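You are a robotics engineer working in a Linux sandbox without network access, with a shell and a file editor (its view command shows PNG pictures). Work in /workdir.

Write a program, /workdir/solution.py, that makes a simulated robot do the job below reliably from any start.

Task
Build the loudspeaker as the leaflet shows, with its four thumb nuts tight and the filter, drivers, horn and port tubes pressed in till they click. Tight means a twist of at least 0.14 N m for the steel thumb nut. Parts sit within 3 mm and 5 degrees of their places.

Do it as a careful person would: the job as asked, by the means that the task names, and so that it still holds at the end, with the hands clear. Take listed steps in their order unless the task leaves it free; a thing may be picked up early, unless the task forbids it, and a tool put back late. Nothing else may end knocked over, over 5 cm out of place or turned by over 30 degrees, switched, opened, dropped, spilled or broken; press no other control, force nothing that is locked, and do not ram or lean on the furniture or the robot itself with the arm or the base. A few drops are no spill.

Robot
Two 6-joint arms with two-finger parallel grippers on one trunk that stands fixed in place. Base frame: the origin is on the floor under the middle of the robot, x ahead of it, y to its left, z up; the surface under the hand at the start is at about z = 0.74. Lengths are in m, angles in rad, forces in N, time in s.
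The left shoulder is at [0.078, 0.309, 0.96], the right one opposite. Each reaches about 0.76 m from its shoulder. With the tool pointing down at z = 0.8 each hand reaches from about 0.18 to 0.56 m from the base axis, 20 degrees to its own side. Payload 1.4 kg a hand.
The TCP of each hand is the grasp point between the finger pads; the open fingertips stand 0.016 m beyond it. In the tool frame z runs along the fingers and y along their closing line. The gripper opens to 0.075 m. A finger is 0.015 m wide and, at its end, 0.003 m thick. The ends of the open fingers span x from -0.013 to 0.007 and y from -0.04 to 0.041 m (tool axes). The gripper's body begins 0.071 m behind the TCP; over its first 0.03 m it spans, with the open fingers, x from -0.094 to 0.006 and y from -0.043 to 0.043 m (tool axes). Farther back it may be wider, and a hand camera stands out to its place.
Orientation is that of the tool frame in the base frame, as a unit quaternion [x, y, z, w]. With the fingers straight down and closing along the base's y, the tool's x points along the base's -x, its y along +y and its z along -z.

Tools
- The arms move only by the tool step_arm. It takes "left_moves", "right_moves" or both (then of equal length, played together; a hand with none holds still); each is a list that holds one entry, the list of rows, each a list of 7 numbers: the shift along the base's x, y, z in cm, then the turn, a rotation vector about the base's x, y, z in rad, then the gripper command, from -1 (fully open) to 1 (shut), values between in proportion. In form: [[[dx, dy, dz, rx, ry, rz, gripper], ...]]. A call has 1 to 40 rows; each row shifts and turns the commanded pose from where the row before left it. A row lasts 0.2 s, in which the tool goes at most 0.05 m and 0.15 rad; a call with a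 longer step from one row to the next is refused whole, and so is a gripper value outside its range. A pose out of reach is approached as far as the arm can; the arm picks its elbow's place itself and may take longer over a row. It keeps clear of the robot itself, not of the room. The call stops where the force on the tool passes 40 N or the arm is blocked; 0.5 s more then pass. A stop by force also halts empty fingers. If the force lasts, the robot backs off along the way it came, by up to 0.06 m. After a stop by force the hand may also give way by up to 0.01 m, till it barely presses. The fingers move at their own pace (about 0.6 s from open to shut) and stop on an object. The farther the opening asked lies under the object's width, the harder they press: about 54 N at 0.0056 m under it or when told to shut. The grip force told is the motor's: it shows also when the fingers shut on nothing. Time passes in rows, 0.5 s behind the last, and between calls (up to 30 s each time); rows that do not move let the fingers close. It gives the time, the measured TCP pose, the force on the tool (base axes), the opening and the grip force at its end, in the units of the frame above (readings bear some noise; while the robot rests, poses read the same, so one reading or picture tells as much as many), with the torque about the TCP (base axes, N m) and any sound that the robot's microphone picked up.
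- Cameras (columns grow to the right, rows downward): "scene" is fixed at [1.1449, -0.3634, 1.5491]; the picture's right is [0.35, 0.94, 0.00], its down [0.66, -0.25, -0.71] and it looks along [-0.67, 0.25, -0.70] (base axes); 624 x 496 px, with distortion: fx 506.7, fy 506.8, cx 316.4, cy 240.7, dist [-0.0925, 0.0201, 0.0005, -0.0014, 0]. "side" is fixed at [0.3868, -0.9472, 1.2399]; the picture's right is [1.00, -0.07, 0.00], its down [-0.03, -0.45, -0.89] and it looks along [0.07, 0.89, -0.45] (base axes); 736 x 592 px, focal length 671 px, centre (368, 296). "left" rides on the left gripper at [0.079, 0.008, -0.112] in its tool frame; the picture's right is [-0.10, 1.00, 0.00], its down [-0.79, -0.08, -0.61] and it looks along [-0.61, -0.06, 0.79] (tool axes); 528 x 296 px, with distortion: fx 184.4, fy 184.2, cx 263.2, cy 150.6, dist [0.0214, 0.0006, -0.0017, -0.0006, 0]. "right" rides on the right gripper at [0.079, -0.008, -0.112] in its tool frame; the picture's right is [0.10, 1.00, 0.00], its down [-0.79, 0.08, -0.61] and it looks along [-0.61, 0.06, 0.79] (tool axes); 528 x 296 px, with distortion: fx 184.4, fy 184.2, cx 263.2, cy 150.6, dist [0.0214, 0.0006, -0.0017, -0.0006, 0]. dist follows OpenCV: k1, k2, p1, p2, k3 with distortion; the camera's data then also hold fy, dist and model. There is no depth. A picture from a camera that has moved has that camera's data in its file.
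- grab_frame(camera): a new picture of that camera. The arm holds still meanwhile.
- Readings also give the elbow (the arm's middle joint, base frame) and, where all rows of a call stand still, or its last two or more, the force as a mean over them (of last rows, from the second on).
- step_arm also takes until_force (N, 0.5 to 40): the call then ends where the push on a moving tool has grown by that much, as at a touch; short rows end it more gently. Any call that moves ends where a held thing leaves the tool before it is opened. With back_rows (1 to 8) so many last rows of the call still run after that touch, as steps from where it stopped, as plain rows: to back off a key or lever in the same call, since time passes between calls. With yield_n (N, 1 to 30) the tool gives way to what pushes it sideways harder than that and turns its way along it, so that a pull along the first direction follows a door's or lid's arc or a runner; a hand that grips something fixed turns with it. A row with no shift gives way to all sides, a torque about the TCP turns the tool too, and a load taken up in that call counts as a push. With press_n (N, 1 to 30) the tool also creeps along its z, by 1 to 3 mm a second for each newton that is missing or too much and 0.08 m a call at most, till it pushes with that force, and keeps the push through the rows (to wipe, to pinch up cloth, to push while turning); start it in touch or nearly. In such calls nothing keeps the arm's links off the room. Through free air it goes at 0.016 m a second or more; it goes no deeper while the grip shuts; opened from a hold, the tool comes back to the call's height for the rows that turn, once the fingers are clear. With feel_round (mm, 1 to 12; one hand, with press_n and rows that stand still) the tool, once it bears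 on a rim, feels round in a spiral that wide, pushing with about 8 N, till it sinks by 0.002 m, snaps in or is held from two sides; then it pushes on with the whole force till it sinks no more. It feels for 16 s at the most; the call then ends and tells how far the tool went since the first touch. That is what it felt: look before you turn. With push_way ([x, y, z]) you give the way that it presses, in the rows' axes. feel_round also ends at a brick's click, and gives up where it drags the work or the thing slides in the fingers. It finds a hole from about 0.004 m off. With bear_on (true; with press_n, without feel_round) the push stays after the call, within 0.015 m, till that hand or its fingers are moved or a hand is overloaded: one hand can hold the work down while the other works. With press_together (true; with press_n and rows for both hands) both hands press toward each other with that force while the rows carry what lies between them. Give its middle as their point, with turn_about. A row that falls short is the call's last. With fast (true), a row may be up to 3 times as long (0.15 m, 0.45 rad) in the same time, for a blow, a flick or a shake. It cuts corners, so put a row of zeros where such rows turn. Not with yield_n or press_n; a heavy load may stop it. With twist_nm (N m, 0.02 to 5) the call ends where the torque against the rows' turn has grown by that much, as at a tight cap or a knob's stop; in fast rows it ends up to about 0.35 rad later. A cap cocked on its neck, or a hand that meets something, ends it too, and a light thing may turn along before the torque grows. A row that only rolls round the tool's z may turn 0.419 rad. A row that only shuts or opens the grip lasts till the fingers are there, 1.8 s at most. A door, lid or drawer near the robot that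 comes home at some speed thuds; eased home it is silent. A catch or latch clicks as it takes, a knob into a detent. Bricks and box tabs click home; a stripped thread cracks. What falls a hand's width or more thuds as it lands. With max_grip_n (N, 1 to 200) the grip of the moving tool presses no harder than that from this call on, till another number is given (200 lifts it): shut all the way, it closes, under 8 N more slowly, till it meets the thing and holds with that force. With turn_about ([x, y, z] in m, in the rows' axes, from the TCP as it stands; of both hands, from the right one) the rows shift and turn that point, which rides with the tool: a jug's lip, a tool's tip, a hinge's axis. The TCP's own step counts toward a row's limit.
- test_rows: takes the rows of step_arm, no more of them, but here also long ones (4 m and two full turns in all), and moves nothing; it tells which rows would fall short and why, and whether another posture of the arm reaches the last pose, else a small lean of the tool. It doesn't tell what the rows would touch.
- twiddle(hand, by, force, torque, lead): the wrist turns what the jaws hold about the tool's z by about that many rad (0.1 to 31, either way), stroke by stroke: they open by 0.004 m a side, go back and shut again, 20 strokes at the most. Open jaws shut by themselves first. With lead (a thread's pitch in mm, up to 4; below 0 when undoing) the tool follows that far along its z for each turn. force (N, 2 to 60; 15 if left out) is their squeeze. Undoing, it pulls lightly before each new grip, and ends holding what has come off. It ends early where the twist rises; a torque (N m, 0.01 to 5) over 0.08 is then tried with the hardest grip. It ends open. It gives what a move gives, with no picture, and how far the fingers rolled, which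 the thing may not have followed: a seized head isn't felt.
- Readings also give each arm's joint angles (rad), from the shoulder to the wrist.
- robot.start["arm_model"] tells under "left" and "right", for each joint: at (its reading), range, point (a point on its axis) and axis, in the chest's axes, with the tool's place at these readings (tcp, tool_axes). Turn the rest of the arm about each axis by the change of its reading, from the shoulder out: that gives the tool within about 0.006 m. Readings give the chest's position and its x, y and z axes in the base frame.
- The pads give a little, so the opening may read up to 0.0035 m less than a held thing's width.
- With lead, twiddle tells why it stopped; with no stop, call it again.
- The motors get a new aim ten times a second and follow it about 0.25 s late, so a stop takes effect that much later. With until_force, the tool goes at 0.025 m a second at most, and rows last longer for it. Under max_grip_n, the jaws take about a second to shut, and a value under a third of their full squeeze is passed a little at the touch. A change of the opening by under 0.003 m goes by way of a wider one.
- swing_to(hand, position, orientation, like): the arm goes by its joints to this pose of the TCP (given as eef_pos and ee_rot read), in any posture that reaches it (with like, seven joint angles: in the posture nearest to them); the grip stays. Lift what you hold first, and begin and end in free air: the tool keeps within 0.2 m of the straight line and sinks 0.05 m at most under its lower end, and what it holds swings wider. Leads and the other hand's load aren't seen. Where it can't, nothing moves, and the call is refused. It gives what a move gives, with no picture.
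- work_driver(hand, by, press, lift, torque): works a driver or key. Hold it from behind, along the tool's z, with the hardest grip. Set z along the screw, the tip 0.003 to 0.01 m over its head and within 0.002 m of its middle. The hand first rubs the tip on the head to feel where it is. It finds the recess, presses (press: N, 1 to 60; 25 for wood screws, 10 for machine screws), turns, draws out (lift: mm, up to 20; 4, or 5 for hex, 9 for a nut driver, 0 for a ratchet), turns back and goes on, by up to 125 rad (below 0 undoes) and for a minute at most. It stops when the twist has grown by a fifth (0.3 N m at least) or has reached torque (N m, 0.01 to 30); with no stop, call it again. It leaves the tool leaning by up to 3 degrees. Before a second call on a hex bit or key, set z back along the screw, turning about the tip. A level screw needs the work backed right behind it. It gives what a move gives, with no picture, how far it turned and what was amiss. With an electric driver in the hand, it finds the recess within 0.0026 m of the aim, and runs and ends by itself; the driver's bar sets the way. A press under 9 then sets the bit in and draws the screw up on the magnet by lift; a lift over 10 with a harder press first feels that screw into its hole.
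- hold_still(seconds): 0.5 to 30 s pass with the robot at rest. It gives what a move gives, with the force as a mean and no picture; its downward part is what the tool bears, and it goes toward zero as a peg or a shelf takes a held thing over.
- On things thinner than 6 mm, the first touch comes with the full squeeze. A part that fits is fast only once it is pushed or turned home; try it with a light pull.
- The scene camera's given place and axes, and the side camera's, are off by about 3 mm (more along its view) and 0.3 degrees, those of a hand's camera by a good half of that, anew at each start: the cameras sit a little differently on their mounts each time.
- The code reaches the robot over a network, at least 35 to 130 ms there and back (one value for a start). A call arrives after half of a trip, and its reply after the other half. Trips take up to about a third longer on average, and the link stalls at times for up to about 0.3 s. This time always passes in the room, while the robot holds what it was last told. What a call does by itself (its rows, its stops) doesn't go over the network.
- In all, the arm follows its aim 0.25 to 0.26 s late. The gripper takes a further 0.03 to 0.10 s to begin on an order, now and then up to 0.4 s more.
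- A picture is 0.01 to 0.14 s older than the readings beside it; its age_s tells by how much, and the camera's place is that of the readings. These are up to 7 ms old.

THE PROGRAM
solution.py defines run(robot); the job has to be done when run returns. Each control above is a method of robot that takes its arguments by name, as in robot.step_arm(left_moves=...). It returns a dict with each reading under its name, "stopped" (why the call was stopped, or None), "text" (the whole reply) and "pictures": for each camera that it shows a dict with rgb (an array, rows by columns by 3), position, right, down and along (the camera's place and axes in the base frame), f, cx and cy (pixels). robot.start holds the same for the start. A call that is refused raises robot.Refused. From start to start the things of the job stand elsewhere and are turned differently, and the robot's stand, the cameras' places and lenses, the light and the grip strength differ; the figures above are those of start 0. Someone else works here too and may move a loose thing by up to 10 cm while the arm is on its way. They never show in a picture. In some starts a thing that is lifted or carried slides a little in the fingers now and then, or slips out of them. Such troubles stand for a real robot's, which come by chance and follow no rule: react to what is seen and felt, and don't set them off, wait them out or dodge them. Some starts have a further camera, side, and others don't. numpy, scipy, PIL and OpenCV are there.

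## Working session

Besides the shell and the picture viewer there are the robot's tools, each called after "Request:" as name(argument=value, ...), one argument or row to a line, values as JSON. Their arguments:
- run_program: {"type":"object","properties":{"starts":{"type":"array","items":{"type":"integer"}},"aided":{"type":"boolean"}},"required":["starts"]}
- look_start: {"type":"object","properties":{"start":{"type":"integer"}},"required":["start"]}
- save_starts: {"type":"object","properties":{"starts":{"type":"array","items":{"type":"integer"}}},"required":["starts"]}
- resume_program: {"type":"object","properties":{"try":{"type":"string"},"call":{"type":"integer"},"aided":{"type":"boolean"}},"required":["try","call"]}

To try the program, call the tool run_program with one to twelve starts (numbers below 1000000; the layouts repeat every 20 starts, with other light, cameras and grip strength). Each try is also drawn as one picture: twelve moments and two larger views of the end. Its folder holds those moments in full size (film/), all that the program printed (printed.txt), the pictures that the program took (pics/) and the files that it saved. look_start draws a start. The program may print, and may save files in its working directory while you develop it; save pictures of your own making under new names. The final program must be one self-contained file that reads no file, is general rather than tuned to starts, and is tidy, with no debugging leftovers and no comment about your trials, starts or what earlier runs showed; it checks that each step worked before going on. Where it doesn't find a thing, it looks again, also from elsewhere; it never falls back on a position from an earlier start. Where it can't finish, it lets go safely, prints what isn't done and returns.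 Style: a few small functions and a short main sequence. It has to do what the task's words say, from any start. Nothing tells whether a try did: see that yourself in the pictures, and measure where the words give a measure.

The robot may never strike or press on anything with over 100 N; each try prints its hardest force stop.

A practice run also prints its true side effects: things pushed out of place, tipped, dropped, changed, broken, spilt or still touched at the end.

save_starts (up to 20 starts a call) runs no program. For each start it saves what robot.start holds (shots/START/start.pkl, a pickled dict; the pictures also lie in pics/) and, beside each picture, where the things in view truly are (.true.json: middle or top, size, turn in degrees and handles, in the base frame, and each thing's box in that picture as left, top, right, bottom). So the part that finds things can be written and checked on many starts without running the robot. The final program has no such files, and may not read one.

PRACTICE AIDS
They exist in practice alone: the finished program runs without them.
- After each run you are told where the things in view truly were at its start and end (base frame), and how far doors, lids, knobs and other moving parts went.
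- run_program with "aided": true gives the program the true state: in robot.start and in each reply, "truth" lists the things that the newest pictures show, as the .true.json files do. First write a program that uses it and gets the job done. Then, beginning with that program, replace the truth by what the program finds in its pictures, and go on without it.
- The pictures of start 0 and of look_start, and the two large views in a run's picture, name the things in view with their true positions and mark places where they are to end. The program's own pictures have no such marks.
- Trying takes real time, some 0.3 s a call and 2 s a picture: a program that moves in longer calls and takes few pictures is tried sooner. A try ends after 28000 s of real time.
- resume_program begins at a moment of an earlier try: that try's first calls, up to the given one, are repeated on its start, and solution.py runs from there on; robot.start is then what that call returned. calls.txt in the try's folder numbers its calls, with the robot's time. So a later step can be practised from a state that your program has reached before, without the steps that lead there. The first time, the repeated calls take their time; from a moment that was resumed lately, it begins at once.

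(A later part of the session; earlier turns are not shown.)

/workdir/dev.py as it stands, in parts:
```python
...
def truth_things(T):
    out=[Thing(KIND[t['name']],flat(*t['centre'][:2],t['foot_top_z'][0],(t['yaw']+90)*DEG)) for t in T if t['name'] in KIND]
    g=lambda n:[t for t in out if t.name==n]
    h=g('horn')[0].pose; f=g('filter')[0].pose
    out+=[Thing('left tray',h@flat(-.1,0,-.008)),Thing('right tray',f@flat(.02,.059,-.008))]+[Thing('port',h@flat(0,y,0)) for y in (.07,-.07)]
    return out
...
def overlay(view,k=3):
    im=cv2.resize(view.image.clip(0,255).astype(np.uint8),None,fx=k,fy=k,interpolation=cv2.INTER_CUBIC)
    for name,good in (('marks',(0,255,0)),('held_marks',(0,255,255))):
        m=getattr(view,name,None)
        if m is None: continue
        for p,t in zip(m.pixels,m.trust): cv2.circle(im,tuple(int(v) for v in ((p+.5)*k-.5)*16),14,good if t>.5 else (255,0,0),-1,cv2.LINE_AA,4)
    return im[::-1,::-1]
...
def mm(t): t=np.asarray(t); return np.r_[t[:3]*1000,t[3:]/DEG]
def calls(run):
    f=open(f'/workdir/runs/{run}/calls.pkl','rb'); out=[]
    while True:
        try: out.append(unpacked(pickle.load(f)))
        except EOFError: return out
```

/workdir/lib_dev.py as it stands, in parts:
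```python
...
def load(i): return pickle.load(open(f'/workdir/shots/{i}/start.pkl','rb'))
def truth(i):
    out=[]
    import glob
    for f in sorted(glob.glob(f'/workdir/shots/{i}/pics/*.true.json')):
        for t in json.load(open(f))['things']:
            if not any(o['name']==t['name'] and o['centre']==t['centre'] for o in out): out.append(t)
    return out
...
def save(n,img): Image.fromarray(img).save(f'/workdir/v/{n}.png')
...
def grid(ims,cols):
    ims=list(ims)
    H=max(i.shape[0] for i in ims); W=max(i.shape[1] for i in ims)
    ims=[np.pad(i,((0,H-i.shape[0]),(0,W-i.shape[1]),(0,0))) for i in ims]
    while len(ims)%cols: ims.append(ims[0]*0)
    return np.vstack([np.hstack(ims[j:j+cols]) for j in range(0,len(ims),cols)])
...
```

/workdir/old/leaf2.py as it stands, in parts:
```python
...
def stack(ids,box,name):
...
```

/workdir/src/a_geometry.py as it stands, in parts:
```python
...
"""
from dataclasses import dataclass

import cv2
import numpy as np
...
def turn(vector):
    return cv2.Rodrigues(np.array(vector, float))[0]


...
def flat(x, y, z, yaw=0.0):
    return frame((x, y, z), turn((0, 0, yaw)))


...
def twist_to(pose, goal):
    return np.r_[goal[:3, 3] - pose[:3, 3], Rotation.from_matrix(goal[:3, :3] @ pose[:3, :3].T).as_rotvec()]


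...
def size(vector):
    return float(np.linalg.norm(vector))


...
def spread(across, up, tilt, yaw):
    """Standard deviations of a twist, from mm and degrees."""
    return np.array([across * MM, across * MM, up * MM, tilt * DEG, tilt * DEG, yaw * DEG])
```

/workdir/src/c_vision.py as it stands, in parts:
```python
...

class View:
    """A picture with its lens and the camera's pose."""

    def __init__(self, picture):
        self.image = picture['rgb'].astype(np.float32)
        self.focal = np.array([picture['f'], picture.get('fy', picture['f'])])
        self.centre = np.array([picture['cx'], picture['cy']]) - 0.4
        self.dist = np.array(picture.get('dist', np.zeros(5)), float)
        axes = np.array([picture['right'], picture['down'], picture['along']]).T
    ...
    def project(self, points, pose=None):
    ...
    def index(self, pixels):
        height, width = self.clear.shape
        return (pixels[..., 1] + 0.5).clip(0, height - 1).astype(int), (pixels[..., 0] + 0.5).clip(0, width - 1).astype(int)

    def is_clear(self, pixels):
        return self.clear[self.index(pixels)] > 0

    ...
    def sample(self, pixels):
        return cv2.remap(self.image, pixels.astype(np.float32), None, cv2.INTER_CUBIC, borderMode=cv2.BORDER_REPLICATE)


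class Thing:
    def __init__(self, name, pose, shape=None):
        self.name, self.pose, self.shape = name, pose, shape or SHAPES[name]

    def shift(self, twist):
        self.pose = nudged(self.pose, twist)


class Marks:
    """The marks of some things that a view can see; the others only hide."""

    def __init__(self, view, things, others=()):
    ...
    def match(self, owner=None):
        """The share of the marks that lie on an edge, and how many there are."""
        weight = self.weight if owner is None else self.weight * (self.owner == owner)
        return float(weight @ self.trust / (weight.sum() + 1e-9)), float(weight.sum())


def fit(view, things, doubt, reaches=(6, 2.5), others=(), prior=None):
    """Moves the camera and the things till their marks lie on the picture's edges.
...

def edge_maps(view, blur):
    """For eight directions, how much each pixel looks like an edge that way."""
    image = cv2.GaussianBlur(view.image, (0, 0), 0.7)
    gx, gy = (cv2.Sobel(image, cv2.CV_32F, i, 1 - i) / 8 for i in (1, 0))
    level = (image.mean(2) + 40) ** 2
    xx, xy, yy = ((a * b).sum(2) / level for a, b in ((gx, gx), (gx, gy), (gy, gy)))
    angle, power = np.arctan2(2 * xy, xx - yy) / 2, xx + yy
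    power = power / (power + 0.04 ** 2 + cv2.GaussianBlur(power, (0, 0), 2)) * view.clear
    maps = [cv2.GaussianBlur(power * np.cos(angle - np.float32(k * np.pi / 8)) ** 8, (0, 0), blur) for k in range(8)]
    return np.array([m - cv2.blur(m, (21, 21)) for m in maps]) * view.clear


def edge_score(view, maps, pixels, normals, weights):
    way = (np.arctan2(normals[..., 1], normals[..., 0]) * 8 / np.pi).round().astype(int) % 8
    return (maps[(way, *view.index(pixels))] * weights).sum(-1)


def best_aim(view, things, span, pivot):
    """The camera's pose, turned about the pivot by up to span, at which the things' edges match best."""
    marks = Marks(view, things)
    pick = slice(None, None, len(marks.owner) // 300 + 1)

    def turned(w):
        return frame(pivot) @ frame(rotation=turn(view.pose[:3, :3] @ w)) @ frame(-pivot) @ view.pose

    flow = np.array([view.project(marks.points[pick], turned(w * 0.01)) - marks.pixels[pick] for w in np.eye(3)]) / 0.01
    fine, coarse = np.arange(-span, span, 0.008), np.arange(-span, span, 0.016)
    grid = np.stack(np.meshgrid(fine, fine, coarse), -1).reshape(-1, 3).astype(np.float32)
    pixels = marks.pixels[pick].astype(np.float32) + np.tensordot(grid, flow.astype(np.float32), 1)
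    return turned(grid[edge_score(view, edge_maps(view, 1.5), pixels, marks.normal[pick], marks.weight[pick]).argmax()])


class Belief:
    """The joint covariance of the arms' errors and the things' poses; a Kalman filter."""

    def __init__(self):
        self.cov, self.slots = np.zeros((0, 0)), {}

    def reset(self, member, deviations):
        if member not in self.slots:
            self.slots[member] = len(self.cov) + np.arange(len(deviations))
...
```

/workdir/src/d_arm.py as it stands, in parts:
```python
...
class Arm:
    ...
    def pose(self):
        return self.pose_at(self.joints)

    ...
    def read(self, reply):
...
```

Request:
run_program(
  starts=[40,41,42,43,44,45,46,47,48,49],
  aided=true,
)

```text
start 40: the program ran to its end; ended at 31 s after 24 calls; force stops 0; side effects: none; picture: runs/017_start40/film.png
truly, at the start (base frame, m): plywood speaker cabinet middle [0.557, -0.079, 0.787], turned -94.0 degrees; plywood brace middle [0.623, -0.405, 0.78], turned -90.0 degrees; felt pad middle [0.563, -0.368, 0.758], turned -90.0 degrees; plywood brace middle [0.67, -0.405, 0.78], turned -90.0 degrees; felt pad middle [0.487, -0.368, 0.758], turned -90.0 degrees; speaker baffle middle [0.396, -0.08, 0.768], turned -91.0 degrees; filter module middle [0.525, -0.469, 0.761], turned -90.0 degrees; steel thumb nut middle [0.419, -0.333, 0.754], turned -90.0 degrees; steel thumb nut middle [0.419, -0.381, 0.754], turned -90.0 degrees; steel thumb nut middle [0.419, -0.429, 0.754], turned -90.0 degrees; steel thumb nut middle [0.419, -0.477, 0.754], turned -90.0 degrees; cone driver middle [0.45, 0.205, 0.77], turned -90.0 degrees; cone driver middle [0.45, 0.295, 0.77], turned -90.0 degrees; cone driver middle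 [0.545, 0.205, 0.77], turned -90.0 degrees; cone driver middle [0.545, 0.295, 0.77], turned -90.0 degrees; treble horn middle [0.645, 0.25, 0.77], turned -90.0 degrees
truly, at the end (base frame, m): plywood speaker cabinet middle [0.557, -0.079, 0.787], turned -94.0 degrees; plywood brace middle [0.623, -0.405, 0.78], turned -90.0 degrees; felt pad middle [0.563, -0.368, 0.758], turned -90.0 degrees; plywood brace middle [0.67, -0.405, 0.78], turned -90.0 degrees; felt pad middle [0.487, -0.368, 0.758], turned -90.0 degrees; speaker baffle middle [0.396, -0.08, 0.768], turned -91.0 degrees; filter module middle [0.525, -0.469, 0.761], turned -90.0 degrees; steel thumb nut middle [0.419, -0.333, 0.754], turned -90.0 degrees; steel thumb nut middle [0.419, -0.381, 0.754], turned -90.0 degrees; steel thumb nut middle [0.419, -0.429, 0.754], turned -90.0 degrees; steel thumb nut middle [0.419, -0.477, 0.754], turned -90.0 degrees; cone driver middle [0.45, 0.205, 0.77], turned -90.0 degrees; cone driver middle [0.45, 0.295, 0.77], turned -90.0 degrees; cone driver middle [0.545, 0.205, 0.77], turned -90.0 degrees; cone driver middle [0.545, 0.295, 0.77], turned -90.0 degrees; treble horn middle [0.645, 0.25, 0.77], turned -90.0 degrees

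start 41: the program ran to its end; ended at 32 s after 24 calls; force stops 0; side effects: none; picture: runs/017_start41/film.png
truly, at the start (base frame, m): plywood speaker cabinet middle [0.545, -0.083, 0.787], turned -90.0 degrees; plywood brace middle [0.623, -0.405, 0.78], turned -90.0 degrees; felt pad middle [0.563, -0.368, 0.758], turned -90.0 degrees; plywood brace middle [0.67, -0.405, 0.78], turned -90.0 degrees; felt pad middle [0.487, -0.368, 0.758], turned -90.0 degrees; speaker baffle middle [0.389, -0.074, 0.768], turned -91.0 degrees; filter module middle [0.525, -0.469, 0.761], turned -90.0 degrees; steel thumb nut middle [0.419, -0.333, 0.754], turned -90.0 degrees; steel thumb nut middle [0.419, -0.381, 0.754], turned -90.0 degrees; steel thumb nut middle [0.419, -0.429, 0.754], turned -90.0 degrees; steel thumb nut middle [0.419, -0.477, 0.754], turned -90.0 degrees; cone driver middle [0.472, 0.197, 0.77], turned -90.0 degrees; cone driver middle [0.472, 0.287, 0.77], turned -90.0 degrees; cone driver middle [0.567, 0.197, 0.77], turned -90.0 degrees; cone driver middle [0.567, 0.287, 0.77], turned -90.0 degrees; treble horn middle [0.667, 0.242, 0.77], turned -90.0 degrees
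truly, at the end (base frame, m): plywood speaker cabinet middle [0.545, -0.083, 0.787], turned -90.0 degrees; plywood brace middle [0.623, -0.405, 0.78], turned -90.0 degrees; felt pad middle [0.563, -0.368, 0.758], turned -90.0 degrees; plywood brace middle [0.67, -0.405, 0.78], turned -90.0 degrees; felt pad middle [0.487, -0.368, 0.758], turned -90.0 degrees; speaker baffle middle [0.389, -0.074, 0.768], turned -91.0 degrees; filter module middle [0.525, -0.469, 0.761], turned -90.0 degrees; steel thumb nut middle [0.419, -0.333, 0.754], turned -90.0 degrees; steel thumb nut middle [0.419, -0.381, 0.754], turned -90.0 degrees; steel thumb nut middle [0.419, -0.429, 0.754], turned -90.0 degrees; steel thumb nut middle [0.419, -0.477, 0.754], turned -90.0 degrees; cone driver middle [0.472, 0.197, 0.77], turned -90.0 degrees; cone driver middle [0.472, 0.287, 0.77], turned -90.0 degrees; cone driver middle [0.567, 0.197, 0.77], turned -90.0 degrees; cone driver middle [0.567, 0.287, 0.77], turned -90.0 degrees; treble horn middle [0.667, 0.242, 0.77], turned -90.0 degrees

start 42: the program ran to its end; ended at 32 s after 24 calls; force stops 0; side effects: none; picture: runs/017_start42/film.png
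truly, at the start (base frame, m): plywood speaker cabinet middle [0.543, -0.075, 0.787], turned -94.0 degrees; plywood brace middle [0.623, -0.405, 0.78], turned -90.0 degrees; felt pad middle [0.563, -0.368, 0.758], turned -90.0 degrees; plywood brace middle [0.67, -0.405, 0.78], turned -90.0 degrees; felt pad middle [0.487, -0.368, 0.758], turned -90.0 degrees; speaker baffle middle [0.383, -0.08, 0.768], turned -90.0 degrees; filter module middle [0.525, -0.469, 0.761], turned -90.0 degrees; steel thumb nut middle [0.419, -0.333, 0.754], turned -90.0 degrees; steel thumb nut middle [0.419, -0.381, 0.754], turned -90.0 degrees; steel thumb nut middle [0.419, -0.429, 0.754], turned -90.0 degrees; steel thumb nut middle [0.419, -0.477, 0.754], turned -90.0 degrees; cone driver middle [0.45, 0.205, 0.77], turned -90.0 degrees; cone driver middle [0.45, 0.295, 0.77], turned -90.0 degrees; cone driver middle [0.545, 0.205, 0.77], turned -90.0 degrees; cone driver middle [0.545, 0.295, 0.77], turned -90.0 degrees; treble horn middle [0.645, 0.25, 0.77], turned -90.0 degrees
truly, at the end (base frame, m): plywood speaker cabinet middle [0.543, -0.075, 0.787], turned -94.0 degrees; plywood brace middle [0.623, -0.405, 0.78], turned -90.0 degrees; felt pad middle [0.563, -0.368, 0.758], turned -90.0 degrees; plywood brace middle [0.67, -0.405, 0.78], turned -90.0 degrees; felt pad middle [0.487, -0.368, 0.758], turned -90.0 degrees; speaker baffle middle [0.383, -0.08, 0.768], turned -90.0 degrees; filter module middle [0.525, -0.469, 0.761], turned -90.0 degrees; steel thumb nut middle [0.419, -0.333, 0.754], turned -90.0 degrees; steel thumb nut middle [0.419, -0.381, 0.754], turned -90.0 degrees; steel thumb nut middle [0.419, -0.429, 0.754], turned -90.0 degrees; steel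 thumb nut middle [0.419, -0.477, 0.754], turned -90.0 degrees; cone driver middle [0.45, 0.205, 0.77], turned -90.0 degrees; cone driver middle [0.45, 0.295, 0.77], turned -90.0 degrees; cone driver middle [0.545, 0.205, 0.77], turned -90.0 degrees; cone driver middle [0.545, 0.295, 0.77], turned -90.0 degrees; treble horn middle [0.645, 0.25, 0.77], turned -90.0 degrees

start 43: the program ran to its end; ended at 31 s after 24 calls; force stops 0; side effects: none; picture: runs/017_start43/film.png
truly, at the start (base frame, m): plywood speaker cabinet middle [0.544, -0.078, 0.787], turned -93.0 degrees; plywood brace middle [0.623, -0.405, 0.78], turned -90.0 degrees; felt pad middle [0.563, -0.368, 0.758], turned -90.0 degrees; plywood brace middle [0.67, -0.405, 0.78], turned -90.0 degrees; felt pad middle [0.487, -0.368, 0.758], turned -90.0 degrees; speaker baffle middle [0.383, -0.08, 0.768], turned -90.0 degrees; filter module middle [0.525, -0.469, 0.761], turned -90.0 degrees; steel thumb nut middle [0.419, -0.333, 0.754], turned -90.0 degrees; steel thumb nut middle [0.419, -0.381, 0.754], turned -90.0 degrees; steel thumb nut middle [0.419, -0.429, 0.754], turned -90.0 degrees; steel thumb nut middle [0.419, -0.477, 0.754], turned -90.0 degrees; cone driver middle [0.447, 0.199, 0.77], turned -89.0 degrees; cone driver middle [0.446, 0.289, 0.77], turned -89.0 degrees; cone driver middle [0.542, 0.2, 0.77], turned -89.0 degrees; cone driver middle [0.541, 0.29, 0.77], turned -89.0 degrees; treble horn middle [0.642, 0.246, 0.77], turned -89.0 degrees
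truly, at the end (base frame, m): plywood speaker cabinet middle [0.544, -0.078, 0.787], turned -93.0 degrees; plywood brace middle [0.623, -0.405, 0.78], turned -90.0 degrees; felt pad middle [0.563, -0.368, 0.758], turned -90.0 degrees; plywood brace middle [0.67, -0.405, 0.78], turned -90.0 degrees; felt pad middle [0.487, -0.368, 0.758], turned -90.0 degrees; speaker baffle middle [0.383, -0.08, 0.768], turned -90.0 degrees; filter module middle [0.525, -0.469, 0.761], turned -90.0 degrees; steel thumb nut middle [0.419, -0.333, 0.754], turned -90.0 degrees; steel thumb nut middle [0.419, -0.381, 0.754], turned -90.0 degrees; steel thumb nut middle [0.419, -0.429, 0.754], turned -90.0 degrees; steel thumb nut middle [0.419, -0.477, 0.754], turned -90.0 degrees; cone driver middle [0.447, 0.199, 0.77], turned -89.0 degrees; cone driver middle [0.446, 0.289, 0.77], turned -89.0 degrees; cone driver middle [0.542, 0.2, 0.77], turned -89.0 degrees; cone driver middle [0.541, 0.29, 0.77], turned -89.0 degrees; treble horn middle [0.642, 0.246, 0.77], turned -89.0 degrees

start 44: the program ran to its end; ended at 33 s after 24 calls; force stops 0; side effects: none; picture: runs/017_start44/film.png
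truly, at the start (base frame, m): plywood speaker cabinet middle [0.559, -0.07, 0.787], turned -85.0 degrees; plywood brace middle [0.623, -0.405, 0.78], turned -90.0 degrees; felt pad middle [0.563, -0.368, 0.758], turned -90.0 degrees; plywood brace middle [0.67, -0.405, 0.78], turned -90.0 degrees; felt pad middle [0.487, -0.368, 0.758], turned -90.0 degrees; speaker baffle middle [0.384, -0.089, 0.768], turned -89.0 degrees; filter module middle [0.525, -0.469, 0.761], turned -90.0 degrees; steel thumb nut middle [0.419, -0.333, 0.754], turned -90.0 degrees; steel thumb nut middle [0.419, -0.381, 0.754], turned -90.0 degrees; steel thumb nut middle [0.419, -0.429, 0.754], turned -90.0 degrees; steel thumb nut middle [0.419, -0.477, 0.754], turned -90.0 degrees; cone driver middle [0.45, 0.205, 0.77], turned -90.0 degrees; cone driver middle [0.45, 0.295, 0.77], turned -90.0 degrees; cone driver middle [0.545, 0.205, 0.77], turned -90.0 degrees; cone driver middle [0.545, 0.295, 0.77], turned -90.0 degrees; treble horn middle [0.645, 0.25, 0.77], turned -90.0 degrees
truly, at the end (base frame, m): plywood speaker cabinet middle [0.559, -0.07, 0.787], turned -85.0 degrees; plywood brace middle [0.623, -0.405, 0.78], turned -90.0 degrees; felt pad middle [0.563, -0.368, 0.758], turned -90.0 degrees; plywood brace middle [0.67, -0.405, 0.78], turned -90.0 degrees; felt pad middle [0.487, -0.368, 0.758], turned -90.0 degrees; speaker baffle middle [0.384, -0.089, 0.768], turned -89.0 degrees; filter module middle [0.525, -0.469, 0.761], turned -90.0 degrees; steel thumb nut middle [0.419, -0.333, 0.754], turned -90.0 degrees; steel thumb nut middle [0.419, -0.381, 0.754], turned -90.0 degrees; steel thumb nut middle [0.419, -0.429, 0.754], turned -90.0 degrees; steel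 thumb nut middle [0.419, -0.477, 0.754], turned -90.0 degrees; cone driver middle [0.45, 0.205, 0.77], turned -90.0 degrees; cone driver middle [0.45, 0.295, 0.77], turned -90.0 degrees; cone driver middle [0.545, 0.205, 0.77], turned -90.0 degrees; cone driver middle [0.545, 0.295, 0.77], turned -90.0 degrees; treble horn middle [0.645, 0.25, 0.77], turned -90.0 degrees

start 45: the program ran to its end; ended at 35 s after 24 calls; force stops 0; side effects: none; picture: runs/017_start45/film.png
truly, at the start (base frame, m): plywood speaker cabinet middle [0.543, -0.07, 0.787], turned -93.0 degrees; plywood brace middle [0.623, -0.405, 0.78], turned -90.0 degrees; felt pad middle [0.563, -0.368, 0.758], turned -90.0 degrees; plywood brace middle [0.67, -0.405, 0.78], turned -90.0 degrees; felt pad middle [0.487, -0.368, 0.758], turned -90.0 degrees; speaker baffle middle [0.379, -0.093, 0.768], turned -90.0 degrees; filter module middle [0.525, -0.469, 0.761], turned -90.0 degrees; steel thumb nut middle [0.419, -0.333, 0.754], turned -90.0 degrees; steel thumb nut middle [0.419, -0.381, 0.754], turned -90.0 degrees; steel thumb nut middle [0.419, -0.429, 0.754], turned -90.0 degrees; steel thumb nut middle [0.419, -0.477, 0.754], turned -90.0 degrees; cone driver middle [0.439, 0.2, 0.77], turned -90.0 degrees; cone driver middle [0.439, 0.29, 0.77], turned -90.0 degrees; cone driver middle [0.534, 0.201, 0.77], turned -90.0 degrees; cone driver middle [0.534, 0.291, 0.77], turned -90.0 degrees; treble horn middle [0.634, 0.246, 0.77], turned -90.0 degrees
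truly, at the end (base frame, m): plywood speaker cabinet middle [0.543, -0.07, 0.787], turned -93.0 degrees; plywood brace middle [0.623, -0.405, 0.78], turned -90.0 degrees; felt pad middle [0.563, -0.368, 0.758], turned -90.0 degrees; plywood brace middle [0.67, -0.405, 0.78], turned -90.0 degrees; felt pad middle [0.487, -0.368, 0.758], turned -90.0 degrees; speaker baffle middle [0.379, -0.093, 0.768], turned -90.0 degrees; filter module middle [0.525, -0.469, 0.761], turned -90.0 degrees; steel thumb nut middle [0.419, -0.333, 0.754], turned -90.0 degrees; steel thumb nut middle [0.419, -0.381, 0.754], turned -90.0 degrees; steel thumb nut middle [0.419, -0.429, 0.754], turned -90.0 degrees; steel thumb nut middle [0.419, -0.477, 0.754], turned -90.0 degrees; cone driver middle [0.439, 0.2, 0.77], turned -90.0 degrees; cone driver middle [0.439, 0.29, 0.77], turned -90.0 degrees; cone driver middle [0.534, 0.201, 0.77], turned -90.0 degrees; cone driver middle [0.534, 0.291, 0.77], turned -90.0 degrees; treble horn middle [0.634, 0.246, 0.77], turned -90.0 degrees

start 46: the program ran to its end; ended at 33 s after 24 calls; force stops 0; side effects: none; picture: runs/017_start46/film.png
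truly, at the start (base frame, m): plywood speaker cabinet middle [0.553, -0.068, 0.787], turned -91.0 degrees; plywood brace middle [0.623, -0.405, 0.78], turned -90.0 degrees; felt pad middle [0.563, -0.368, 0.758], turned -90.0 degrees; plywood brace middle [0.67, -0.405, 0.78], turned -90.0 degrees; felt pad middle [0.487, -0.368, 0.758], turned -90.0 degrees; speaker baffle middle [0.384, -0.078, 0.768], turned -92.0 degrees; filter module middle [0.525, -0.469, 0.761], turned -90.0 degrees; steel thumb nut middle [0.419, -0.333, 0.754], turned -90.0 degrees; steel thumb nut middle [0.419, -0.381, 0.754], turned -90.0 degrees; steel thumb nut middle [0.419, -0.429, 0.754], turned -90.0 degrees; steel thumb nut middle [0.419, -0.477, 0.754], turned -90.0 degrees; cone driver middle [0.45, 0.205, 0.77], turned -90.0 degrees; cone driver middle [0.45, 0.295, 0.77], turned -90.0 degrees; cone driver middle [0.545, 0.205, 0.77], turned -90.0 degrees; cone driver middle [0.545, 0.295, 0.77], turned -90.0 degrees; treble horn middle [0.645, 0.25, 0.77], turned -90.0 degrees
truly, at the end (base frame, m): plywood speaker cabinet middle [0.553, -0.068, 0.787], turned -91.0 degrees; plywood brace middle [0.623, -0.405, 0.78], turned -90.0 degrees; felt pad middle [0.563, -0.368, 0.758], turned -90.0 degrees; plywood brace middle [0.67, -0.405, 0.78], turned -90.0 degrees; felt pad middle [0.487, -0.368, 0.758], turned -90.0 degrees; speaker baffle middle [0.384, -0.078, 0.768], turned -92.0 degrees; filter module middle [0.525, -0.469, 0.761], turned -90.0 degrees; steel thumb nut middle [0.419, -0.333, 0.754], turned -90.0 degrees; steel thumb nut middle [0.419, -0.381, 0.754], turned -90.0 degrees; steel thumb nut middle [0.419, -0.429, 0.754], turned -90.0 degrees; steel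 thumb nut middle [0.419, -0.477, 0.754], turned -90.0 degrees; cone driver middle [0.45, 0.205, 0.77], turned -90.0 degrees; cone driver middle [0.45, 0.295, 0.77], turned -90.0 degrees; cone driver middle [0.545, 0.205, 0.77], turned -90.0 degrees; cone driver middle [0.545, 0.295, 0.77], turned -90.0 degrees; treble horn middle [0.645, 0.25, 0.77], turned -90.0 degrees

start 47: the program ran to its end; ended at 31 s after 24 calls; force stops 0; side effects: none; picture: runs/017_start47/film.png
truly, at the start (base frame, m): plywood speaker cabinet middle [0.541, -0.073, 0.787], turned -90.0 degrees; plywood brace middle [0.62, -0.407, 0.78], turned -89.0 degrees; felt pad middle [0.559, -0.372, 0.758], turned -89.0 degrees; plywood brace middle [0.667, -0.406, 0.78], turned -89.0 degrees; felt pad middle [0.483, -0.374, 0.758], turned -89.0 degrees; speaker baffle middle [0.383, -0.08, 0.768], turned -90.0 degrees; filter module middle [0.524, -0.474, 0.761], turned -89.0 degrees; steel thumb nut middle [0.414, -0.341, 0.754], turned -89.0 degrees; steel thumb nut middle [0.416, -0.389, 0.754], turned -89.0 degrees; steel thumb nut middle [0.417, -0.437, 0.754], turned -89.0 degrees; steel thumb nut middle [0.418, -0.485, 0.754], turned -89.0 degrees; cone driver middle [0.457, 0.202, 0.77], turned -91.0 degrees; cone driver middle [0.459, 0.292, 0.77], turned -91.0 degrees; cone driver middle [0.552, 0.201, 0.77], turned -91.0 degrees; cone driver middle [0.554, 0.291, 0.77], turned -91.0 degrees; treble horn middle [0.653, 0.245, 0.77], turned -91.0 degrees
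truly, at the end (base frame, m): plywood speaker cabinet middle [0.541, -0.073, 0.787], turned -90.0 degrees; plywood brace middle [0.62, -0.407, 0.78], turned -89.0 degrees; felt pad middle [0.559, -0.372, 0.758], turned -89.0 degrees; plywood brace middle [0.667, -0.406, 0.78], turned -89.0 degrees; felt pad middle [0.483, -0.374, 0.758], turned -89.0 degrees; speaker baffle middle [0.383, -0.08, 0.768], turned -90.0 degrees; filter module middle [0.524, -0.474, 0.761], turned -89.0 degrees; steel thumb nut middle [0.414, -0.341, 0.754], turned -89.0 degrees; steel thumb nut middle [0.416, -0.389, 0.754], turned -89.0 degrees; steel thumb nut middle [0.417, -0.437, 0.754], turned -89.0 degrees; steel thumb nut middle [0.418, -0.485, 0.754], turned -89.0 degrees; cone driver middle [0.457, 0.202, 0.77], turned -91.0 degrees; cone driver middle [0.459, 0.292, 0.77], turned -91.0 degrees; cone driver middle [0.552, 0.201, 0.77], turned -91.0 degrees; cone driver middle [0.554, 0.291, 0.77], turned -91.0 degrees; treble horn middle [0.653, 0.245, 0.77], turned -91.0 degrees

start 48: the program ran to its end; ended at 35 s after 24 calls; force stops 0; side effects: none; picture: runs/017_start48/film.png
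truly, at the start (base frame, m): plywood speaker cabinet middle [0.542, -0.073, 0.787], turned -90.0 degrees; plywood brace middle [0.623, -0.405, 0.78], turned -90.0 degrees; felt pad middle [0.563, -0.368, 0.758], turned -90.0 degrees; plywood brace middle [0.67, -0.405, 0.78], turned -90.0 degrees; felt pad middle [0.487, -0.368, 0.758], turned -90.0 degrees; speaker baffle middle [0.39, -0.076, 0.768], turned -89.0 degrees; filter module middle [0.525, -0.469, 0.761], turned -90.0 degrees; steel thumb nut middle [0.419, -0.333, 0.754], turned -90.0 degrees; steel thumb nut middle [0.419, -0.381, 0.754], turned -90.0 degrees; steel thumb nut middle [0.419, -0.429, 0.754], turned -90.0 degrees; steel thumb nut middle [0.419, -0.477, 0.754], turned -90.0 degrees; cone driver middle [0.45, 0.205, 0.77], turned -90.0 degrees; cone driver middle [0.45, 0.295, 0.77], turned -90.0 degrees; cone driver middle [0.545, 0.205, 0.77], turned -90.0 degrees; cone driver middle [0.545, 0.295, 0.77], turned -90.0 degrees; treble horn middle [0.645, 0.25, 0.77], turned -90.0 degrees
truly, at the end (base frame, m): plywood speaker cabinet middle [0.542, -0.073, 0.787], turned -90.0 degrees; plywood brace middle [0.623, -0.405, 0.78], turned -90.0 degrees; felt pad middle [0.563, -0.368, 0.758], turned -90.0 degrees; plywood brace middle [0.67, -0.405, 0.78], turned -90.0 degrees; felt pad middle [0.487, -0.368, 0.758], turned -90.0 degrees; speaker baffle middle [0.39, -0.076, 0.768], turned -89.0 degrees; filter module middle [0.525, -0.469, 0.761], turned -90.0 degrees; steel thumb nut middle [0.419, -0.333, 0.754], turned -90.0 degrees; steel thumb nut middle [0.419, -0.381, 0.754], turned -90.0 degrees; steel thumb nut middle [0.419, -0.429, 0.754], turned -90.0 degrees; steel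 thumb nut middle [0.419, -0.477, 0.754], turned -90.0 degrees; cone driver middle [0.45, 0.205, 0.77], turned -90.0 degrees; cone driver middle [0.45, 0.295, 0.77], turned -90.0 degrees; cone driver middle [0.545, 0.205, 0.77], turned -90.0 degrees; cone driver middle [0.545, 0.295, 0.77], turned -90.0 degrees; treble horn middle [0.645, 0.25, 0.77], turned -90.0 degrees

start 49: the program ran to its end; ended at 32 s after 24 calls; force stops 0; side effects: none; picture: runs/017_start49/film.png
truly, at the start (base frame, m): plywood speaker cabinet middle [0.55, -0.08, 0.787], turned -90.0 degrees; plywood brace middle [0.623, -0.405, 0.78], turned -90.0 degrees; felt pad middle [0.563, -0.368, 0.758], turned -90.0 degrees; plywood brace middle [0.67, -0.405, 0.78], turned -90.0 degrees; felt pad middle [0.487, -0.368, 0.758], turned -90.0 degrees; speaker baffle middle [0.383, -0.08, 0.768], turned -90.0 degrees; filter module middle [0.525, -0.469, 0.761], turned -90.0 degrees; steel thumb nut middle [0.419, -0.333, 0.754], turned -90.0 degrees; steel thumb nut middle [0.419, -0.381, 0.754], turned -90.0 degrees; steel thumb nut middle [0.419, -0.429, 0.754], turned -90.0 degrees; steel thumb nut middle [0.419, -0.477, 0.754], turned -90.0 degrees; cone driver middle [0.45, 0.205, 0.77], turned -90.0 degrees; cone driver middle [0.45, 0.295, 0.77], turned -90.0 degrees; cone driver middle [0.545, 0.205, 0.77], turned -90.0 degrees; cone driver middle [0.545, 0.295, 0.77], turned -90.0 degrees; treble horn middle [0.645, 0.25, 0.77], turned -90.0 degrees
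truly, at the end (base frame, m): plywood speaker cabinet middle [0.55, -0.08, 0.787], turned -90.0 degrees; plywood brace middle [0.623, -0.405, 0.78], turned -90.0 degrees; felt pad middle [0.563, -0.368, 0.758], turned -90.0 degrees; plywood brace middle [0.67, -0.405, 0.78], turned -90.0 degrees; felt pad middle [0.487, -0.368, 0.758], turned -90.0 degrees; speaker baffle middle [0.383, -0.08, 0.768], turned -90.0 degrees; filter module middle [0.525, -0.469, 0.761], turned -90.0 degrees; steel thumb nut middle [0.419, -0.333, 0.754], turned -90.0 degrees; steel thumb nut middle [0.419, -0.381, 0.754], turned -90.0 degrees; steel thumb nut middle [0.419, -0.429, 0.754], turned -90.0 degrees; steel thumb nut middle [0.419, -0.477, 0.754], turned -90.0 degrees; cone driver middle [0.45, 0.205, 0.77], turned -90.0 degrees; cone driver middle [0.45, 0.295, 0.77], turned -90.0 degrees; cone driver middle [0.545, 0.205, 0.77], turned -90.0 degrees; cone driver middle [0.545, 0.295, 0.77], turned -90.0 degrees; treble horn middle [0.645, 0.25, 0.77], turned -90.0 degrees
```

```bash
cd /workdir; python - <<'E'
import re
p='src/c_vision.py'; s=open(p).read()
new='''def plane_maps(views, height):
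    """For eight directions, how much each cell of a level plane looks like an edge that way in the views."""
    total, count = np.zeros((8, *CELLS.shape[:2]), np.float32), 0.4
    for view in views:
        pixels = view.project(CELLS + (0, 0, height)).astype(np.float32)
        dx, dy = np.gradient(pixels, axis=(0, 1))
        weight = view.is_clear(pixels) * np.sqrt(np.abs(dx[..., 0] * dy[..., 1] - dx[..., 1] * dy[..., 0])).clip(0, 1.5)
        for k in range(8):
            along = dx * np.float32(np.cos(k * np.pi / 8)) + dy * np.float32(np.sin(k * np.pi / 8))
            total[k] += weight * view.edges[(direction(along) + 4) % 8, *view.index(pixels)]
        count = count + weight
    return total / count.astype(np.float32)


def candidates(views, shape, ground, folds):
    """Scores and poses, the best first, at which the outline of a shape's top is seen if it stands on that ground."""
    height = shape.marks[:, 2].max()
    top = shape.marks[shape.marks[:, 2] == height]
    top = top[::len(top) // 90 + 1]
    radius = np.linalg.norm(top[:, :2], axis=1).max()
    border, (rows, columns) = int(radius / CELL) + 2, CELLS.shape[:2]
    maps = np.pad(plane_maps(views, ground + height), ((0, 0), (border, border), (border, border)))
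    yaws, scores = np.arange(-np.pi / folds, np.pi / folds, 1.5 * CELL / radius), []
    best, best_yaw = np.full((rows, columns), -1, np.float32), np.zeros((rows, columns))
    for yaw in yaws:
        spin, score = turn((0, 0, yaw)).T, np.zeros_like(best)
        for (i, j, _), way in zip((top[:, :3] @ spin / CELL).round().astype(int) + border, direction(top[:, 3:6] @ spin)):
            score += maps[way, i:i + rows, j:j + columns]
        best_yaw[score > best] = yaw
        best = np.maximum(best, score)
    peaks = np.argwhere((best == cv2.dilate(best, np.ones((9, 9)))) & (best > 0))
    peaks = sorted(map(tuple, peaks), key=lambda cell: -best[cell])[:12]
    return [(best[cell] / len(top), flat(*CELLS[cell][:2], ground, best_yaw[cell])) for cell in peaks]


class Belief:'''
s=s.replace('class Belief:',new)
s=s.replace('''def edge_maps(view, blur):
    """For eight directions, how much each pixel looks like an edge that way."""
    image = cv2.GaussianBlur(view.image, (0, 0), 0.7)
    gx, gy = (cv2.Sobel(image, cv2.CV_32F, i, 1 - i) / 8 for i in (1, 0))
    level = (image.mean(2) + 40) ** 2
    xx, xy, yy = ((a * b).sum(2) / level for a, b in ((gx, gx), (gx, gy), (gy, gy)))
    angle, power = np.arctan2(2 * xy, xx - yy) / 2, xx + yy
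    power = power / (power + 0.04 ** 2 + cv2.GaussianBlur(power, (0, 0), 2)) * view.clear
    maps = [cv2.GaussianBlur(power * np.cos(angle - np.float32(k * np.pi / 8)) ** 8, (0, 0), blur) for k in range(8)]
    return np.array([m - cv2.blur(m, (21, 21)) for m in maps]) * view.clear


def edge_score(view, maps, pixels, normals, weights):
    way = (np.arctan2(normals[..., 1], normals[..., 0]) * 8 / np.pi).round().astype(int) % 8
    return (maps[(way, *view.index(pixels))] * weights).sum(-1)
''','''def direction(vectors):
    """Which of eight directions, the sign aside."""
    return (np.arctan2(vectors[..., 1], vectors[..., 0]) * 8 / np.pi).round().astype(int) % 8
''')
s=s.replace('''    return turned(grid[edge_score(view, edge_maps(view, 1.5), pixels, marks.normal[pick], marks.weight[pick]).argmax()])''',
'''    return turned(grid[(view.edges[direction(marks.normal[pick]), *view.index(pixels)] @ marks.weight[pick]).argmax()])''')
s=s.replace('''cv2.INTER_CUBIC, borderMode=cv2.BORDER_REPLICATE)
''','''cv2.INTER_CUBIC, borderMode=cv2.BORDER_REPLICATE)

    @cached_property
    def edges(self):
        """For eight directions, how much each pixel looks like an edge across that way."""
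        image = cv2.GaussianBlur(self.image, (0, 0), 0.7)
        gx, gy = (cv2.Sobel(image, cv2.CV_32F, i, 1 - i) / 8 for i in (1, 0))
        level = (image.mean(2) + 40) ** 2
        xx, xy, yy = ((a * b).sum(2) / level for a, b in ((gx, gx), (gx, gy), (gy, gy)))
        angle, power = np.arctan2(2 * xy, xx - yy) / 2, xx + yy
        power = power / (power + 0.04 ** 2 + cv2.GaussianBlur(power, (0, 0), 2)) * self.clear
        maps = [cv2.GaussianBlur(power * np.cos(angle - np.float32(k * np.pi / 8)) ** 8, (0, 0), 1.4) for k in range(8)]
        return np.array([m - cv2.blur(m, (21, 21)) for m in maps]) * self.clear
''')
s=s.replace('''class View:''','''CELL = 0.0025   # the grid over the bench on which things are sought
CELLS = np.stack(np.meshgrid(np.arange(0.25, 0.8, CELL), np.arange(-0.62, 0.5, CELL), [0], indexing='ij'), -1)[:, :, 0]


class View:''',1)
s=s.replace("view.edges[(direction(along) + 4) % 8, *view.index(pixels)]","view.edges[((direction(along) + 4) % 8, *view.index(pixels))]").replace("view.edges[direction(marks.normal[pick]), *view.index(pixels)]","view.edges[(direction(marks.normal[pick]), *view.index(pixels))]")
open(p,'w').write(s)
p='src/a_geometry.py'; s=open(p).read()
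s=s.replace('from dataclasses import dataclass\n','from dataclasses import dataclass\nfrom functools import cached_property\n')
open(p,'w').write(s)
E
cat > t.py <<'E'
from dev import *
from lib_dev import load
import time
def tr(T):
    return truth_things(T)
for s in list(range(40,50))+list(range(10,20)):
    if s>=40:
        C=calls(f'017_start{s}'); T=C[0][2]['truth']; pic=[c[2]['pictures']['scene'] for c in C if c[0]=='grab_frame' and c[1]['camera']=='scene'][0]
    else:
        from lib_dev import truth
        T=truth(s); pic=load(s)['pictures']['scene']
    cab=[t for t in truth_things(T) if t.name=='cabinet'][0]
    v=View(pic); t0=time.time(); c=candidates([v],SHAPES['cabinet'],TABLE,2); t1=time.time()
    out=[]
    for sc,p in c[:3]:
        v=View(pic); th=Thing('cabinet',p)
        m=fit(v,[th],np.diag(np.r_[spread(.1,.1,.01,.01),spread(6,3,.3,2)]**2),(4,2.5))
        out.append('%.3f m%.2f %s'%(sc,m.match()[0],mm(twist_to(cab.pose,th.pose))[[0,1,2,5]]))
    print(s,'%.1fs'%(t1-t0),' | '.join(out))
E
python t.py
```

```text
40 0.8s 0.061 m0.63 [-7.7  1.2  0.9  0.1] | 0.057 m0.39 [-244.4 -262.2   -2.7    4.1] | 0.056 m0.39 [-243.9 -275.4   -5.3    4. ]
41 0.8s 0.051 m0.24 [-125.1  387.7    0.7   34.8] | 0.049 m0.38 [-229.2 -263.9   -0.7   -0.3] | 0.048 m0.26 [-54.  282.9   0.1  37.1]
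42 0.8s 0.063 m0.76 [-4.8 -5.9  1.5  0.1] | 0.055 m0.58 [-18.3  -5.1   1.7   0.4] | 0.047 m0.45 [-20.9 -40.3   2.4   0.2]
43 0.8s 0.076 m0.83 [ 1.6  4.3  5.  -0.5] | 0.066 m0.49 [-122.3  178.3   -3.5    2.7] | 0.063 m0.57 [-120.5  -26.1    2.7   -0.4]
44 0.8s 0.082 m0.81 [-2.1 -0.2 -1.6 -0.4] | 0.077 m0.64 [-14.6  -1.   -1.7  -0.3] | 0.066 m0.48 [ -9.8 -61.   -0.6  -0.4]
45 0.8s 0.095 m0.86 [ 9.1  2.2 -1.4 -0.3] | 0.060 m0.54 [  4.4 -74.2   0.3  -0.1] | 0.060 m0.59 [ 14.9 109.6  -2.6  -0.3]
46 0.8s 0.071 m0.79 [-5.4 -1.5  2.9  0.4] | 0.064 m0.59 [-18.4  -1.3   3.    0.5] | 0.054 m0.49 [ -90.9 -412.1   -1.5  -88.7]
47 0.7s 0.054 m0.34 [-226.2  288.     1.5   39.5] | 0.053 m0.34 [-223.6  282.2    2.2   38.6] | 0.051 m0.31 [-245.   310.5    1.6   39.5]
48 0.7s 0.080 m0.79 [ 1.  -6.6 -0.9  0.4] | 0.054 m0.61 [  1.4 -45.4  -1.6   0.4] | 0.054 m0.57 [ 1.  32.5 -1.1  0.3]
49 0.7s 0.055 m0.26 [-128.1   97.6   -1.3   40.3] | 0.053 m0.62 [ 47.6 446.4   3.4 -90.1] | 0.052 m0.28 [-105.2   70.4   -1.7   41.2]
10 0.8s 0.083 m0.85 [-2.8 -0.8  3.4  0.2] | 0.076 m0.42 [-162.4  -35.8    0.9   -8.2] | 0.063 m0.59 [  5.6 -59.3   0.8   0.2]
11 0.8s 0.047 m0.43 [-250.  -293.9   -3.2    5.3] | 0.046 m0.43 [-107.1  308.6   -3.3  -84.6] | 0.046 m0.43 [-251.1 -337.4    1.8    5.3]
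12 0.7s 0.079 m0.84 [ 4.3 -1.8  4.2  0. ] | 0.055 m0.56 [  9.5 -91.1   3.3   0.1] | 0.054 m0.54 [  12.3 -163.9    3.2   -0.4]
13 0.7s 0.052 m0.44 [-222.5 -295.5   -5.5    2. ] | 0.047 m0.44 [-223.8 -259.1   -0.1    1.7] | 0.047 m0.40 [-223.6 -337.     0.5    2.3]
14 0.7s 0.076 m0.81 [-2.1  3.9  6.4 -0.1] | 0.057 m0.65 [-12.4   9.3   1.9   0.1] | 0.054 m0.59 [ 56.3 391.9   1.5 -84. ]
15 0.8s 0.059 m0.71 [-1.8  7.1 -0.2 -0.3] | 0.050 m0.41 [  12.2 -134.8   -0.3    2.6] | 0.046 m0.41 [-14.5  92.9   1.6  -4. ]
16 0.7s 0.059 m0.66 [-3.1 -3.2 -0.3 -0. ] | 0.046 m0.38 [-241.  -371.8   -4.    -0.7] | 0.045 m0.40 [-241.1 -295.9   -1.2   -1.4]
17 0.6s 0.099 m0.85 [ 1.2 -0.5 -1.1 -0.4] | 0.068 m0.58 [ -1.7 -72.3  -0.7  -0.5] | 0.066 m0.57 [  6.6 117.5  -1.   -0.4]
18 0.6s 0.074 m0.82 [ 1.9 -8.2  0.1  0.1] | 0.054 m0.61 [-10.8  -6.3   0.    0.3] | 0.051 m0.59 [13.6 91.9  1.4  0.2]
19 0.6s 0.076 m0.82 [-1.   3.4 -1.3 -0.3] | 0.064 m0.42 [-173.6  -83.8    7.     5.1] | 0.059 m0.42 [-186.5  -83.3    8.1    5.1]
```

```bash
cd /workdir; cat > t.py <<'E'
from dev import *
from lib_dev import load,save,grid,truth
import time
ims=[]
for s in (41,47,49,11,13,40):
    if s>=40:
        C=calls(f'017_start{s}'); T=C[0][2]['truth']; pic=[c[2]['pictures']['scene'] for c in C if c[0]=='grab_frame' and c[1]['camera']=='scene'][0]
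    else:
        T=truth(s); pic=load(s)['pictures']['scene']
    cab=[t for t in truth_things(T) if t.name=='cabinet'][0]
    v=View(pic); c=candidates([v],SHAPES['cabinet'],TABLE,2)
    print(s,np.round(pic['position'],2),[ '%.3f/%d'%(sc,size(p[:2,3]-cab.pose[:2,3])*1e3) for sc,p in c])
    v.marks=fit(v,[cab],np.diag(np.r_[spread(.1,.1,.01,.01),spread(6,3,.3,2)]**2),(4,2.5)); print(v.marks.match())
    ims.append(cv2.resize(overlay(v,2)[::-1,::-1],(780,620),interpolation=cv2.INTER_AREA))
save('a',grid(ims,2))
E
python t.py
```

```text
41 [ 0.1 -1.1  1.6] ['0.051/408', '0.049/352', '0.048/288', '0.048/316', '0.047/459', '0.047/389', '0.047/269', '0.047/395', '0.046/342', '0.046/478', '0.046/456', '0.046/401']
(0.43777232380787284, 364.71103065966145)
47 [ 0.2 -0.8  1.5] ['0.054/368', '0.053/356', '0.051/398', '0.051/341', '0.051/426', '0.051/321', '0.049/295', '0.049/270', '0.048/248', '0.047/376', '0.046/373', '0.046/220']
(0.5368211487719798, 368.65979360515246)
49 [ 0.1 -0.7  1.5] ['0.055/164', '0.053/450', '0.052/126', '0.052/143', '0.051/89', '0.050/447', '0.049/450', '0.049/68', '0.049/448', '0.047/50', '0.046/450', '0.045/454']
(0.4003039179265439, 396.66241868582813)
11 [-0.  -0.7  2. ] ['0.047/387', '0.046/324', '0.046/420', '0.045/15', '0.045/59', '0.043/307', '0.043/531', '0.042/107', '0.042/359', '0.042/85', '0.042/34', '0.042/418']
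(0.6276089461835829, 395.321276017729)
13 [ 0.  -0.7  2. ] ['0.052/372', '0.047/343', '0.047/404', '0.046/316', '0.045/201', '0.044/273', '0.043/421', '0.042/415', '0.042/319', '0.041/344', '0.041/308', '0.041/319']
(0.6665788681207793, 402.19524440256646)
40 [ 0.2 -1.1  1.6] ['0.061/7', '0.057/361', '0.056/372', '0.054/387', '0.052/345', '0.050/409', '0.047/331', '0.045/268', '0.045/475', '0.044/322', '0.044/279', '0.044/333']
(0.6312286760047888, 358.7852463348024)
```

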